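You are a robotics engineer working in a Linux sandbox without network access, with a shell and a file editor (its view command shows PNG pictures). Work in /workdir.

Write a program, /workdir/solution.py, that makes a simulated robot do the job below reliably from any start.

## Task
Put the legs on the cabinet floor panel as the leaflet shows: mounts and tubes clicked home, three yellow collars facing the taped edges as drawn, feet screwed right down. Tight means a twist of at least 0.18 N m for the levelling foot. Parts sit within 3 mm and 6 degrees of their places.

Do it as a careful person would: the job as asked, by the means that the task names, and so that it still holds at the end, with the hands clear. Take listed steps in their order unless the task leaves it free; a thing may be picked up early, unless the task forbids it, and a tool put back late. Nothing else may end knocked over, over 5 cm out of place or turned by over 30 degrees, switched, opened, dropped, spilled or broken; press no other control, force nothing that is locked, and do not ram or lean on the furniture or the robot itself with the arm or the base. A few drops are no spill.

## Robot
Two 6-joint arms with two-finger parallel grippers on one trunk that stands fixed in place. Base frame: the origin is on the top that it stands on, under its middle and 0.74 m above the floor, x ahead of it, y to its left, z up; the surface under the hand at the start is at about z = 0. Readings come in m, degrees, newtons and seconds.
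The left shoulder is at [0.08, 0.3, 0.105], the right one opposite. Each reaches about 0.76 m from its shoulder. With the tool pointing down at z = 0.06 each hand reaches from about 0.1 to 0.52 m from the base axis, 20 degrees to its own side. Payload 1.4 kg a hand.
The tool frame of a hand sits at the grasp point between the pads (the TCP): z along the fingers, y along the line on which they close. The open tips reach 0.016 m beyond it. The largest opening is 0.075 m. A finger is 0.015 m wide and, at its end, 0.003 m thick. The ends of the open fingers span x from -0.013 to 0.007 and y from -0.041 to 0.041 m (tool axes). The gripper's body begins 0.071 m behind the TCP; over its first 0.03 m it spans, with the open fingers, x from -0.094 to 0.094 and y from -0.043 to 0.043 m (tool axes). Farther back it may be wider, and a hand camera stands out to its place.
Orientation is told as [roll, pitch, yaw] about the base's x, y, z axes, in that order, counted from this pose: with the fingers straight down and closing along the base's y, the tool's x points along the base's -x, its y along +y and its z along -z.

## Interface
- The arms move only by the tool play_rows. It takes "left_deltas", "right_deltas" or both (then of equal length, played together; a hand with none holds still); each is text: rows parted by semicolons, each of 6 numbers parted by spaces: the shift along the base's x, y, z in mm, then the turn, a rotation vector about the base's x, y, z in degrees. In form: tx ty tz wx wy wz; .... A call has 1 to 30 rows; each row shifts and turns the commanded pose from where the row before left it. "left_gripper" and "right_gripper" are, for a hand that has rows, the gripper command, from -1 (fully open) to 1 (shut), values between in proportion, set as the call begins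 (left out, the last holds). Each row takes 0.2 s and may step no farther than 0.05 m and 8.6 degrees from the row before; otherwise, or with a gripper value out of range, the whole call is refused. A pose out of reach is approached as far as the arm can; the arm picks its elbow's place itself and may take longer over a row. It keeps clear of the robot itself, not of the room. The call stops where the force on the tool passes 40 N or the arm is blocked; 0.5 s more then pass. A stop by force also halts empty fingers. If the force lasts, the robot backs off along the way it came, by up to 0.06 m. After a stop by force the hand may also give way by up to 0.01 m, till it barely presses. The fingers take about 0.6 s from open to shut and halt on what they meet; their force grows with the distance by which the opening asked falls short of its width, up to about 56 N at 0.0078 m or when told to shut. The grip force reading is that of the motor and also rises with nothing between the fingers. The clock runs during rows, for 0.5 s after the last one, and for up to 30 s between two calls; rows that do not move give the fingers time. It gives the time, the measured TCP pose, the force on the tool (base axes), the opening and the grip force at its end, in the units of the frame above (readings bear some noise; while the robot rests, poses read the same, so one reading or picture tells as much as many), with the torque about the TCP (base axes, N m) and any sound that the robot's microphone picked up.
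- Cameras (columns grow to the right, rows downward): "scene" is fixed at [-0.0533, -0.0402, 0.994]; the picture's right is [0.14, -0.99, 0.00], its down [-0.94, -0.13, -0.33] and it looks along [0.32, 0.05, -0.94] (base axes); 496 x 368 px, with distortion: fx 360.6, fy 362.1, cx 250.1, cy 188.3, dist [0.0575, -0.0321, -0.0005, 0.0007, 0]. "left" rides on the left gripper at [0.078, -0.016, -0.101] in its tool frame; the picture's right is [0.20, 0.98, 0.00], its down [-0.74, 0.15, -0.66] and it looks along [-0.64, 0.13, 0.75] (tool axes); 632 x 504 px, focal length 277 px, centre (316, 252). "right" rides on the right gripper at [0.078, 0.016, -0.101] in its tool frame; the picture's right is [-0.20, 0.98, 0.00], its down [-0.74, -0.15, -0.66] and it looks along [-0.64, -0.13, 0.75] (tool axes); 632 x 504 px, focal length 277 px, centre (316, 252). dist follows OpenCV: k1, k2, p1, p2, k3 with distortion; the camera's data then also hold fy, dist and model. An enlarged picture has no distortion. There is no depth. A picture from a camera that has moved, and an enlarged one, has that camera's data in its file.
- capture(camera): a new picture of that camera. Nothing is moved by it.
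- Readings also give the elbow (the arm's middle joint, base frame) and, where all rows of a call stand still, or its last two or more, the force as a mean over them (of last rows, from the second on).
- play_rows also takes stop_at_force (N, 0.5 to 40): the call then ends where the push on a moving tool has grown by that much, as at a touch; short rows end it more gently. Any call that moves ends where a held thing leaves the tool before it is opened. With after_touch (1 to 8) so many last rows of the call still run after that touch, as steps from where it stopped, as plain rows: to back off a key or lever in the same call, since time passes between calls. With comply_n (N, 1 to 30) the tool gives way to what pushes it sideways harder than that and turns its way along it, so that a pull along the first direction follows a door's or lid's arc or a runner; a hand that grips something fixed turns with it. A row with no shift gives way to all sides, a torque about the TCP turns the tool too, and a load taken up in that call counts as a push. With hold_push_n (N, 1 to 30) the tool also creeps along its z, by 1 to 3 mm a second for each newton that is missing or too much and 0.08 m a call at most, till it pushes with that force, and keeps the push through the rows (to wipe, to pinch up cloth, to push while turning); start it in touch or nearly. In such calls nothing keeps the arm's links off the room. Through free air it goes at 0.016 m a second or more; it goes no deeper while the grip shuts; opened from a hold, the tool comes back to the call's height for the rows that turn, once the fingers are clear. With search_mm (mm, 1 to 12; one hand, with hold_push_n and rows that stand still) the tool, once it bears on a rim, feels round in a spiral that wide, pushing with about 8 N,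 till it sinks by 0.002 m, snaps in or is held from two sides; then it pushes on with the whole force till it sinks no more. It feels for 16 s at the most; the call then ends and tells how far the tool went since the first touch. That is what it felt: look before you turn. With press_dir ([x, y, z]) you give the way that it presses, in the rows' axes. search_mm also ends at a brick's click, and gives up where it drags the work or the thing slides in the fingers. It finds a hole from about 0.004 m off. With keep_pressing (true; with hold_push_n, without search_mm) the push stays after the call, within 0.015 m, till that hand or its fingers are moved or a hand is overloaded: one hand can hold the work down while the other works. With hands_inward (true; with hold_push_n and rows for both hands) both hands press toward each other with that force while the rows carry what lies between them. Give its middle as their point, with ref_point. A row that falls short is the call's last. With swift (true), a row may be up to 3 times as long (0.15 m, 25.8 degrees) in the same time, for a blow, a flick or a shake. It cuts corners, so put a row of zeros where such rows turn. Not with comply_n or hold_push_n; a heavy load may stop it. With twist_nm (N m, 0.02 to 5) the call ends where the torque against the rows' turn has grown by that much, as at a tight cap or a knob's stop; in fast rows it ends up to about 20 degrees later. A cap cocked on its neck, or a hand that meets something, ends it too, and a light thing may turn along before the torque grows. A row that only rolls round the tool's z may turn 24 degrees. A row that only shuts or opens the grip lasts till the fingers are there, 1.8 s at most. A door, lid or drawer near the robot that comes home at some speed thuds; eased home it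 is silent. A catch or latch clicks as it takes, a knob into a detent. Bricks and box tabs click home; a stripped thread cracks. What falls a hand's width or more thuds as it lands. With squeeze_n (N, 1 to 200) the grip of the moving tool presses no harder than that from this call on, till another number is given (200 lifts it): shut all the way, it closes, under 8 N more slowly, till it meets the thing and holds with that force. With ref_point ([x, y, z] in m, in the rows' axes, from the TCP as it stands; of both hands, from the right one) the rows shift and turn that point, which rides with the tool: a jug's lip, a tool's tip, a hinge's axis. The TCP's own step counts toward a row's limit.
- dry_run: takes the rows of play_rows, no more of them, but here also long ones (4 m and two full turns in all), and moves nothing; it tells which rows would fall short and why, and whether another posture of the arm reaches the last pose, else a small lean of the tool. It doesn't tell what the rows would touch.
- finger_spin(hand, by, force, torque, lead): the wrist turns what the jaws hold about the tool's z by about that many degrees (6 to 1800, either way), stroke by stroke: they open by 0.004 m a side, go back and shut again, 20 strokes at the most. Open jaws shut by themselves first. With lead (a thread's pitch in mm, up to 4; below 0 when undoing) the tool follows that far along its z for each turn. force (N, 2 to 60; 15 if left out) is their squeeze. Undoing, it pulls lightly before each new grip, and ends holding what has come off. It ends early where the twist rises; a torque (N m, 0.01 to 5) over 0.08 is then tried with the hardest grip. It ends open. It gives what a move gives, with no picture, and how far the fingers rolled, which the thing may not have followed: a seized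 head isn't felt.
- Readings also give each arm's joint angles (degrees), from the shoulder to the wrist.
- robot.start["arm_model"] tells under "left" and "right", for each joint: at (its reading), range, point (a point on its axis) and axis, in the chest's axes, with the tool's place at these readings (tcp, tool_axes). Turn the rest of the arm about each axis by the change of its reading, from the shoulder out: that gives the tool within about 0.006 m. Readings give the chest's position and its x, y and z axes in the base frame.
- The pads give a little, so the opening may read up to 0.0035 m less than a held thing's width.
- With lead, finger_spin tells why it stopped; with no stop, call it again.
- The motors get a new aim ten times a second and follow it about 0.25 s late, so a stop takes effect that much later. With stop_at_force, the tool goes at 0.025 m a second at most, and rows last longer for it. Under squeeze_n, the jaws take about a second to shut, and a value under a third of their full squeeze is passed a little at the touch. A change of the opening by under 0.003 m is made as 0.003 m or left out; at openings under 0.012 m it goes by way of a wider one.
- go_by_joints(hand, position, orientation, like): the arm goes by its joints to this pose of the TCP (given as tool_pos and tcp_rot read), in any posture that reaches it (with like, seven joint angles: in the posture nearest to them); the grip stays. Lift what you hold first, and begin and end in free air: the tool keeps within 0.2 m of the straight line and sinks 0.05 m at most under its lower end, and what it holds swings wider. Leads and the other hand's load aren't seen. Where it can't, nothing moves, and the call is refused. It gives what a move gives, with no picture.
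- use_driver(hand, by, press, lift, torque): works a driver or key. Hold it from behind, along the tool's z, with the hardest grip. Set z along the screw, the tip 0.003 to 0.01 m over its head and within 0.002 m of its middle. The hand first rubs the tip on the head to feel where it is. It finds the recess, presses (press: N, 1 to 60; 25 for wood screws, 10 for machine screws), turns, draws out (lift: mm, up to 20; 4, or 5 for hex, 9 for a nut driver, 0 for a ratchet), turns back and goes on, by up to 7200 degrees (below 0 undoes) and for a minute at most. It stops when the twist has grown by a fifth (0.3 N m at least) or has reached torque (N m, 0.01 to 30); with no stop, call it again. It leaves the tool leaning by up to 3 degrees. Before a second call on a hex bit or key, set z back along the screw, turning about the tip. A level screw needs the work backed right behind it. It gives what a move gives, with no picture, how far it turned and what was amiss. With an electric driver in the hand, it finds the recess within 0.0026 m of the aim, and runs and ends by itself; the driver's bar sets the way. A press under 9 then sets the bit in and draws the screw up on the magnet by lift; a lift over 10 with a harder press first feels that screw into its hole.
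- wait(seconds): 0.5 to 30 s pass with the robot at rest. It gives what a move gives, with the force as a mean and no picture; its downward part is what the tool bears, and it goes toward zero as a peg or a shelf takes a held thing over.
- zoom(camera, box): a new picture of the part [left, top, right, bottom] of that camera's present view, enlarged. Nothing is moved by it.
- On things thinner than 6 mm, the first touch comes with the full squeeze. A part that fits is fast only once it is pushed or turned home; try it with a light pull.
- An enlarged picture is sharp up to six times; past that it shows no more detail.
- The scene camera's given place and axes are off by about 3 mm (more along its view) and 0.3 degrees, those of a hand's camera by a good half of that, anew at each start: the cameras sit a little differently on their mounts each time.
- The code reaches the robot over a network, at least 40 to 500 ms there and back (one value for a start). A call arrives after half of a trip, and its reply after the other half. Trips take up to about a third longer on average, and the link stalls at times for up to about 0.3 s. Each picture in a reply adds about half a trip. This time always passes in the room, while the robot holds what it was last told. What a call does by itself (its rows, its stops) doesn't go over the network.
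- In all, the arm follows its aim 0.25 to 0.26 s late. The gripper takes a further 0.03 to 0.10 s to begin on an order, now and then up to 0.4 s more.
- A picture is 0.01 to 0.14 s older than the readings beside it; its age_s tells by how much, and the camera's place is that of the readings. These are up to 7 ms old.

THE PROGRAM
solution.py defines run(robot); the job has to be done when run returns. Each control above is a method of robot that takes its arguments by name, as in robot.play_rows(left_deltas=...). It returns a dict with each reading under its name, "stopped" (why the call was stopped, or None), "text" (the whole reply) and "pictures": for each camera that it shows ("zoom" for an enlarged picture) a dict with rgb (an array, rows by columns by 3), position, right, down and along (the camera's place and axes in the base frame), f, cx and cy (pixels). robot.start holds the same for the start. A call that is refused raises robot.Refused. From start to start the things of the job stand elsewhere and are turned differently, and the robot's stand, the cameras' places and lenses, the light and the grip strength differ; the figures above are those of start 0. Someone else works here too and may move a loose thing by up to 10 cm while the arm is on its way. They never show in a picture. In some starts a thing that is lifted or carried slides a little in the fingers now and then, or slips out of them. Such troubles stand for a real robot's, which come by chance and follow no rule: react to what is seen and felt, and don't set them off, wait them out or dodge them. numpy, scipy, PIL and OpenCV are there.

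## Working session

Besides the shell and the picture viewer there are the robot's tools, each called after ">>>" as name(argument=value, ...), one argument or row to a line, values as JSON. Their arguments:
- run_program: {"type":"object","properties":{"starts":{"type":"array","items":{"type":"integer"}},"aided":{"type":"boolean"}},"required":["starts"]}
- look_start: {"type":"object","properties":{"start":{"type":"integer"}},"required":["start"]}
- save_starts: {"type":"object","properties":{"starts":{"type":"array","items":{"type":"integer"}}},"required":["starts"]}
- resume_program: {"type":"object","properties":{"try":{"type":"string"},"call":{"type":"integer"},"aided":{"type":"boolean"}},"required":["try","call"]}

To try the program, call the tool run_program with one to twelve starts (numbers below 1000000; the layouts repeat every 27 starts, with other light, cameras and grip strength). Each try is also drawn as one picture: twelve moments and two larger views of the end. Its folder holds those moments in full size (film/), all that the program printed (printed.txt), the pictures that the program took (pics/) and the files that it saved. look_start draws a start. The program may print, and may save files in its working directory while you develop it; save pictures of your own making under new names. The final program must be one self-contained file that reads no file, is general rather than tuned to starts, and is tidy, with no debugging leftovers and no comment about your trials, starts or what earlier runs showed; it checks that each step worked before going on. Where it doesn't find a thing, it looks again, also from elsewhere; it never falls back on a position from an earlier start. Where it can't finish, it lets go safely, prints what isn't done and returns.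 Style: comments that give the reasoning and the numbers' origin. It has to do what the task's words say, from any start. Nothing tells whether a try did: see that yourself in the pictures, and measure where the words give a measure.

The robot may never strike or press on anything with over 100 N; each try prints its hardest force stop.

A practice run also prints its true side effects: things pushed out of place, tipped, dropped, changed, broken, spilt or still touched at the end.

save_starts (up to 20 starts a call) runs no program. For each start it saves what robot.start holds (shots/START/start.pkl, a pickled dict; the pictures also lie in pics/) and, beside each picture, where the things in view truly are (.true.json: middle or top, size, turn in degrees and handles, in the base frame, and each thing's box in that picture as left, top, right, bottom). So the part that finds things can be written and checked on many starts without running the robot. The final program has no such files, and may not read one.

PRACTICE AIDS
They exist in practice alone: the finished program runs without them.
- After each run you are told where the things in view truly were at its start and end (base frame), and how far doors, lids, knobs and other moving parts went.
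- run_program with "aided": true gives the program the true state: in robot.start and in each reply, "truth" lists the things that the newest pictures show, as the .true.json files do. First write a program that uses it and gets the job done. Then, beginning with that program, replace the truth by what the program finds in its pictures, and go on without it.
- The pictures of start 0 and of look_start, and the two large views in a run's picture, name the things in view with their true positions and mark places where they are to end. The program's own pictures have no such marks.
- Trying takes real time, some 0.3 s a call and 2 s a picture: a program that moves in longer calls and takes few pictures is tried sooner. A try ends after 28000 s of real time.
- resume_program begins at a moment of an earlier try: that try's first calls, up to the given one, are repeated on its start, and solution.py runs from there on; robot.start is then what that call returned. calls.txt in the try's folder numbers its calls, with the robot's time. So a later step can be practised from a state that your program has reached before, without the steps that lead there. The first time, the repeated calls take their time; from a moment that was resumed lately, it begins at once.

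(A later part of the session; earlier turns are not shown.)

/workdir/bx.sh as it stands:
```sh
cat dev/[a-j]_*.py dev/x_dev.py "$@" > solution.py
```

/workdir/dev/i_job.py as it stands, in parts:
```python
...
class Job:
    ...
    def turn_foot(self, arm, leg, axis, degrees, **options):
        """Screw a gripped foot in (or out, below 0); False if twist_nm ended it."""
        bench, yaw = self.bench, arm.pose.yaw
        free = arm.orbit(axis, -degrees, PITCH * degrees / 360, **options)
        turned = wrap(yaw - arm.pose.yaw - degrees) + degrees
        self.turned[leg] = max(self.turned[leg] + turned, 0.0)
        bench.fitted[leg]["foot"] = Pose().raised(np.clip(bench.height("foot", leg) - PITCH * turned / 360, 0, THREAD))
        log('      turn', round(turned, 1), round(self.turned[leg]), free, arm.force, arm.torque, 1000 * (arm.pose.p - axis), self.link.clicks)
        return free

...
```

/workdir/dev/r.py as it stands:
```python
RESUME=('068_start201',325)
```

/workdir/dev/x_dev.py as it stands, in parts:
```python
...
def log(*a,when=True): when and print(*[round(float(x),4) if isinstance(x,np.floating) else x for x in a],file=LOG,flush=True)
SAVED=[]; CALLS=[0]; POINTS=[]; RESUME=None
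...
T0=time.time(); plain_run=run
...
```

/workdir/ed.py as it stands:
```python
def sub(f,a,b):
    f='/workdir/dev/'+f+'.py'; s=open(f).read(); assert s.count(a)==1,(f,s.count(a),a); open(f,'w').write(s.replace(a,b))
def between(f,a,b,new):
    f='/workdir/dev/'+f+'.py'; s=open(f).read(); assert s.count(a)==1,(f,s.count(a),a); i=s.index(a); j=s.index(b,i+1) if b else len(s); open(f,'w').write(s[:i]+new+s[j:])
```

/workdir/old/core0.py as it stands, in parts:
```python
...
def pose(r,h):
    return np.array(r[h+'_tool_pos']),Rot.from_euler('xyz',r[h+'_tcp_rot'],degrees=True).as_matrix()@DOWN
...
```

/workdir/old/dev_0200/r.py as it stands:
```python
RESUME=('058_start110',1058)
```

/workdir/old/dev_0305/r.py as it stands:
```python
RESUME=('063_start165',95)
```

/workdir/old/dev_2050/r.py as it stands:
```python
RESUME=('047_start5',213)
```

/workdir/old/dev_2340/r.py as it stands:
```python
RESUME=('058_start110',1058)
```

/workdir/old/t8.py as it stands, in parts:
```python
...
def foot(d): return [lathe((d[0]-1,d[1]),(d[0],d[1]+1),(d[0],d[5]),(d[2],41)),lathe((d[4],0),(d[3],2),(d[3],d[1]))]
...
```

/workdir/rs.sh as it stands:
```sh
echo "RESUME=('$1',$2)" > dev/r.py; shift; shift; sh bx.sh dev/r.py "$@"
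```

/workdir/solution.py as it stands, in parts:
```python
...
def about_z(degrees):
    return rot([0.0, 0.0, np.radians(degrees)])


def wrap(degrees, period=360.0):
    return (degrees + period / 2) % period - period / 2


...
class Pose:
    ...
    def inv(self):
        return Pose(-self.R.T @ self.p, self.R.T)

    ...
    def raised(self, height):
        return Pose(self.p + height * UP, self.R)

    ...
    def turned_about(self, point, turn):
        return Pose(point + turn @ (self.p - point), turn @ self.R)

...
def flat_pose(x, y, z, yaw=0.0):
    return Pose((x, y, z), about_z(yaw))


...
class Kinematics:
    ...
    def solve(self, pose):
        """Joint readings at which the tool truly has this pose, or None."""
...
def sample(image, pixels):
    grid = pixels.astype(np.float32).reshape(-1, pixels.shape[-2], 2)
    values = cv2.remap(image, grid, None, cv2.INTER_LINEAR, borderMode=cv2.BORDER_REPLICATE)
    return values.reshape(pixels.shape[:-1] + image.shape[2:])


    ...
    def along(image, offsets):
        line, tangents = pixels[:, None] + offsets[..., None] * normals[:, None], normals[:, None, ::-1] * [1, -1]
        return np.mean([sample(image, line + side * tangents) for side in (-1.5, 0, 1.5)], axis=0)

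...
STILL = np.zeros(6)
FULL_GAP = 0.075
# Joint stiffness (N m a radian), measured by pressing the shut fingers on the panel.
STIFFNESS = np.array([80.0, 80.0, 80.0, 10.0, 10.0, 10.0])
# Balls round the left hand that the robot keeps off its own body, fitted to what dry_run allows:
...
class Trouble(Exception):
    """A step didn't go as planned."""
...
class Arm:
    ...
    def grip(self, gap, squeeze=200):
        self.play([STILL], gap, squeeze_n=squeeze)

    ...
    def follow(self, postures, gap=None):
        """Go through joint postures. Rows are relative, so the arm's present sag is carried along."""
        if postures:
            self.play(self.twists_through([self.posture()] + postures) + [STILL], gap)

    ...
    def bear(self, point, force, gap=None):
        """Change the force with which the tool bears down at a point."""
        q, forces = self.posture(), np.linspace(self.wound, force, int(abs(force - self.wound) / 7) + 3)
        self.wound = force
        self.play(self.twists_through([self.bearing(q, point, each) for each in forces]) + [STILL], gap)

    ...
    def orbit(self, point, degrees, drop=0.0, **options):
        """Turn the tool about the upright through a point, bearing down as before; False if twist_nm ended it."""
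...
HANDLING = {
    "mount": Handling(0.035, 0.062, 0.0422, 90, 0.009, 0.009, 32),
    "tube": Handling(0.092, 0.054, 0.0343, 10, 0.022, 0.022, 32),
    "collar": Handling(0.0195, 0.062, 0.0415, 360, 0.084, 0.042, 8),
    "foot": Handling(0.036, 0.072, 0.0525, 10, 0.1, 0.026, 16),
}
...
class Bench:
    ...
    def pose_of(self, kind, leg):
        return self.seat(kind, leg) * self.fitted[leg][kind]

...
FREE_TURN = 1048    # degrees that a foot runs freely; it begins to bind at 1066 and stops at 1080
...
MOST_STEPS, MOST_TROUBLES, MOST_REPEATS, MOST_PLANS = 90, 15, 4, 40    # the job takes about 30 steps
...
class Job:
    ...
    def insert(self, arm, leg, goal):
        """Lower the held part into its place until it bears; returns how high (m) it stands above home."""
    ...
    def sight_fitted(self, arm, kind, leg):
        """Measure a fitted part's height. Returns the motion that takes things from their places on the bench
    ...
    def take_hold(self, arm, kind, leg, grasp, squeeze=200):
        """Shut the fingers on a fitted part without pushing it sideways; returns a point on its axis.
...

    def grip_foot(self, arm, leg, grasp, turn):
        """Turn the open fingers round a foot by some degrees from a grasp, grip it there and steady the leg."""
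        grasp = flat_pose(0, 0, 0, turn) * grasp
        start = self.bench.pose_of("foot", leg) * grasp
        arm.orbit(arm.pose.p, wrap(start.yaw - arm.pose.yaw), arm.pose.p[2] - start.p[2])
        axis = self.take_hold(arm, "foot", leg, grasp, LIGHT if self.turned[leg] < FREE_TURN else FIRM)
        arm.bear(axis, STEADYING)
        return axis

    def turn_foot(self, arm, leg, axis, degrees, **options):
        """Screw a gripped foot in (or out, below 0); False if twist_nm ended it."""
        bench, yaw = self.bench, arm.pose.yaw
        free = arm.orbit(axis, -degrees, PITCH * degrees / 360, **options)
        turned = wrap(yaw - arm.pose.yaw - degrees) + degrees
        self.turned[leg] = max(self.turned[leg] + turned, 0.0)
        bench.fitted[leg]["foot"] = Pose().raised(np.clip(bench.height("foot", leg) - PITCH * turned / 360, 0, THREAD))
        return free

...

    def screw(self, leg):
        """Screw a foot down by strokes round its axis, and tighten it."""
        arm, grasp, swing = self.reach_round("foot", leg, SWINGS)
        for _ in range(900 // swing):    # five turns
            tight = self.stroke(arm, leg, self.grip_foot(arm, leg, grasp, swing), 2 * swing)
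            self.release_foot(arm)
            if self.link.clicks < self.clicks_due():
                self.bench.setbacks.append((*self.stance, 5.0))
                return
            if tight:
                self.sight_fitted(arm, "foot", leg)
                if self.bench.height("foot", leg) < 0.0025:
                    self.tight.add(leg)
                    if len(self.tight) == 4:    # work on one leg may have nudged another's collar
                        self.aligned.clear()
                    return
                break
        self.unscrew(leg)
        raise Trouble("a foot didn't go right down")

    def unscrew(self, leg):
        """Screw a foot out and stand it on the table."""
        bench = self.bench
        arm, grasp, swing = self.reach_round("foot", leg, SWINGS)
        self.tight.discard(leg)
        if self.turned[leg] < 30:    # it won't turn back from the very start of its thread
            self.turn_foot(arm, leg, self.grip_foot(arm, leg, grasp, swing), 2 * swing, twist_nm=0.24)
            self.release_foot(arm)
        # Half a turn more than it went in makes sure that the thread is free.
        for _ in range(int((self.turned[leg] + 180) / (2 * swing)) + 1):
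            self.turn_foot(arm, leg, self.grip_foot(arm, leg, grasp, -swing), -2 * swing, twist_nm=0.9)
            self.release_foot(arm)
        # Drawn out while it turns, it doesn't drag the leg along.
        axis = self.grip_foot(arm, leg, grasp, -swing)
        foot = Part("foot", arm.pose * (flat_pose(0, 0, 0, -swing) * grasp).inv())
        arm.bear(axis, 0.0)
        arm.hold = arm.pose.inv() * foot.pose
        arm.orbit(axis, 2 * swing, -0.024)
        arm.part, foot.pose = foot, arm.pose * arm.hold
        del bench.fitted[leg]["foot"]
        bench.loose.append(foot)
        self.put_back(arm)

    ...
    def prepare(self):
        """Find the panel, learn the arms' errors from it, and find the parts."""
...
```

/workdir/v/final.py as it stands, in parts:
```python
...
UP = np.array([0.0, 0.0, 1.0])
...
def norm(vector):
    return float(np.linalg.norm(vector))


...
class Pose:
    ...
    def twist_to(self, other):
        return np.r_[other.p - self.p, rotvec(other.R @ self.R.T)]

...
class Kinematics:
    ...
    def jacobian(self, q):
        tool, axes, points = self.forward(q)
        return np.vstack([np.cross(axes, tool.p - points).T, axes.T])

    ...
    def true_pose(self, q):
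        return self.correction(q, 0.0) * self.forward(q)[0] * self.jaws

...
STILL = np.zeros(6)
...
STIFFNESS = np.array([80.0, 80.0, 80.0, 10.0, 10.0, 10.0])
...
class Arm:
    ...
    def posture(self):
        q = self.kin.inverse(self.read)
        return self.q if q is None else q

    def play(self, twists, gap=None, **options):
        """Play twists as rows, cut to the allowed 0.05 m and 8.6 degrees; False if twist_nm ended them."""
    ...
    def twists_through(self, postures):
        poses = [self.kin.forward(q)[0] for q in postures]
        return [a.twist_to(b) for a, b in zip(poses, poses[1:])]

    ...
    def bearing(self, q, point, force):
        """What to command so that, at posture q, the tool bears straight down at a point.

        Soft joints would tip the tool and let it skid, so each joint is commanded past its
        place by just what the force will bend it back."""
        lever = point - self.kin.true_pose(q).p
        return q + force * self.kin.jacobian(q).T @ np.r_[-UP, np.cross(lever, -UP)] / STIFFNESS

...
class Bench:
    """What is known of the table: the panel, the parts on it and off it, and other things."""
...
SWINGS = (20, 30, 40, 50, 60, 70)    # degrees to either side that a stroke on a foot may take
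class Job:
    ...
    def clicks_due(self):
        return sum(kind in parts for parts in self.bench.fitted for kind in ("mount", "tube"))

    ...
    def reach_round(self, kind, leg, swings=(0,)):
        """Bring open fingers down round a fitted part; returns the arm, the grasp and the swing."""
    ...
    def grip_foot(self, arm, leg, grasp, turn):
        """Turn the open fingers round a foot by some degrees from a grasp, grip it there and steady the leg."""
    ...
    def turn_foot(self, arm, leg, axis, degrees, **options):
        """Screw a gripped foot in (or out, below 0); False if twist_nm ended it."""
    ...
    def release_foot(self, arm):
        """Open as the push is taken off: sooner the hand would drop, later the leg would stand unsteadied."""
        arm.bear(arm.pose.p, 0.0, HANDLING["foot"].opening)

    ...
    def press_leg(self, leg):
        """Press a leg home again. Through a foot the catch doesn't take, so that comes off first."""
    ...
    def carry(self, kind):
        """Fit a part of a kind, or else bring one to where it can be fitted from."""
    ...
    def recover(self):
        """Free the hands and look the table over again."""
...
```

```bash
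cd /workdir && cat > dev/e19.py <<'EOF'
LEG=3
def refit(job):
    b=job.bench; plain_open=Bench.open_legs
    for _ in range(8):
        try:
            b.worked_out.clear(); b.setbacks.clear()
            if job.link.clicks<job.clicks_due(): job.press_leg(LEG)
            elif 'foot' not in b.fitted[LEG]:
                Bench.open_legs=lambda s,kind:[l for l in plain_open(s,kind) if l==LEG]
                try: job.carry('foot')
                finally: Bench.open_legs=plain_open
            else: return
        except Trouble as t:
            log('RESULT trouble',t); job.recover()
def ramp(job,name,P,S,force,moment,step):
    global LIGHT,STEADYING
    arm,grasp,swing=job.reach_round('foot',LEG,SWINGS)
    if job.turned[LEG]<30:
        job.turn_foot(arm,LEG,job.grip_foot(arm,LEG,grasp,swing),2*swing); job.release_foot(arm)
        if job.link.clicks<job.clicks_due(): log('RESULT',name,'popped in first stroke'); return False
    LIGHT,STEADYING=S,P
    axis=job.grip_foot(arm,LEG,grasp,0); LIGHT,STEADYING=9,8
    arm.play([STILL]*4); f0=arm.force.copy(); m0=arm.torque.copy(); p0=arm.pose; c=job.clicks_due(); F=[]
    q=arm.posture(); lever=axis-arm.kin.true_pose(q).p
    unit=step*arm.kin.jacobian(q).T@np.r_[force,np.cross(lever,force)+moment]/STIFFNESS
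    base=arm.bearing(q,axis,P); k=0
    while k<22 and job.link.clicks>=c and norm(arm.pose.p-p0.p)<.005:
        k+=1; F.append(np.r_[arm.force,arm.torque]); arm.play(arm.twists_through([base+unit*(k-1),base+unit*k])+[STILL]*2)
    log('RESULT',name,'P',P,'S',S,'cmd',round(step*k,2),'f0',f0,m0,'before',F[-1] if F else 0,'moved',p0.twist_to(arm.pose)*[1e3,1e3,1e3,57,57,57],'POP' if job.link.clicks<c else 'held')
    arm.play(arm.twists_through([base+unit*k,base])+[STILL]); job.release_foot(arm); return True
def resumed(job):
    Z=np.zeros(3); X,Y,_=np.eye(3)
    for test in [('+y',8,9,Y,Z,.6),('+y',8,9,Y,Z,.6),('-y',8,9,-Y,Z,.6),('+x',8,9,X,Z,.6),('-x',8,9,-X,Z,.6),('+y',18,18,Y,Z,.6),('+y',0,9,Y,Z,.6),('mx',8,9,Z,-X,.06),('mx',8,18,Z,-X,.06),('up',0,200,UP,Z,1.5)]:
        for _ in range(2):
            try: ok=ramp(job,*test)
            except Trouble as t: log('RESULT trouble',t); job.recover(); ok=False
            refit(job)
            if ok: break
EOF
sh rs.sh 068_start201 773 dev/e19.py
```

```text
(no output)
```

>>> resume_program(
  try="068_start201",
  call=773,
)

```text
start 201: the program ran to its end; ended at 3045 s after 1140 calls; force stops 0; side effects: none; picture: runs/070_start201/film.png
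truly, at the start (base frame, m): cabinet floor panel middle [0.302, 0.138, 0.009], turned -92.0 degrees; plinth collar middle [0.489, 0.236, 0.012], turned -93.0 degrees; plinth collar middle [0.392, 0.32, 0.012], turned -124.0 degrees; plinth collar middle [0.431, 0.429, 0.012], turned 32.0 degrees; leg mount middle [0.194, 0.351, 0.018], turned -99.0 degrees; leg tube middle [0.37, -0.047, 0.052], turned -93.0 degrees; levelling foot middle [0.217, -0.046, 0.021], turned -95.0 degrees; leg tube middle [0.377, -0.149, 0.052], turned -106.0 degrees; levelling foot middle [0.166, -0.126, 0.021], turned -78.0 degrees; leg mount middle [0.297, 0.35, 0.018], turned -112.0 degrees; leg tube middle [0.494, -0.058, 0.052], turned -104.0 degrees; levelling foot middle [0.295, -0.046, 0.021], turned -97.0 degrees; leg mount middle [0.32, 0.453, 0.018], turned -100.0 degrees; leg tube middle [0.478, -0.169, 0.052], turned -72.0 degrees; levelling foot middle [0.282, -0.148, 0.021], turned -65.0 degrees; black hob breaker middle [0.345, -0.314, 0.037], turned -90.0 degrees
truly, at the end (base frame, m): cabinet floor panel middle [0.301, 0.142, 0.009], turned -93.0 degrees; plinth collar middle [0.385, 0.04, 0.096], turned -3.0 degrees; plinth collar middle [0.212, 0.238, 0.096], turned -94.0 degrees; plinth collar middle [0.203, 0.055, 0.096], turned -93.0 degrees; leg mount middle [0.218, 0.238, 0.027], turned 178.0 degrees; leg tube middle [0.218, 0.238, 0.074], turned -59.0 degrees; levelling foot middle [0.218, 0.238, 0.13], turned -69.0 degrees; leg mount middle [0.394, 0.23, 0.027], turned -93.0 degrees; leg tube middle [0.385, 0.046, 0.074], turned -81.0 degrees; levelling foot middle [0.394, 0.23, 0.121], turned -21.0 degrees; leg mount middle [0.209, 0.054, 0.027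], turned 178.0 degrees; leg tube middle [0.394, 0.23, 0.074], turned -110.0 degrees; levelling foot middle [0.209, 0.054, 0.121], turned -137.0 degrees; leg mount middle [0.385, 0.046, 0.027], turned 87.0 degrees; leg tube middle [0.209, 0.054, 0.074], turned -24.0 degrees; levelling foot middle [0.282, -0.148, 0.021], turned -65.0 degrees
```

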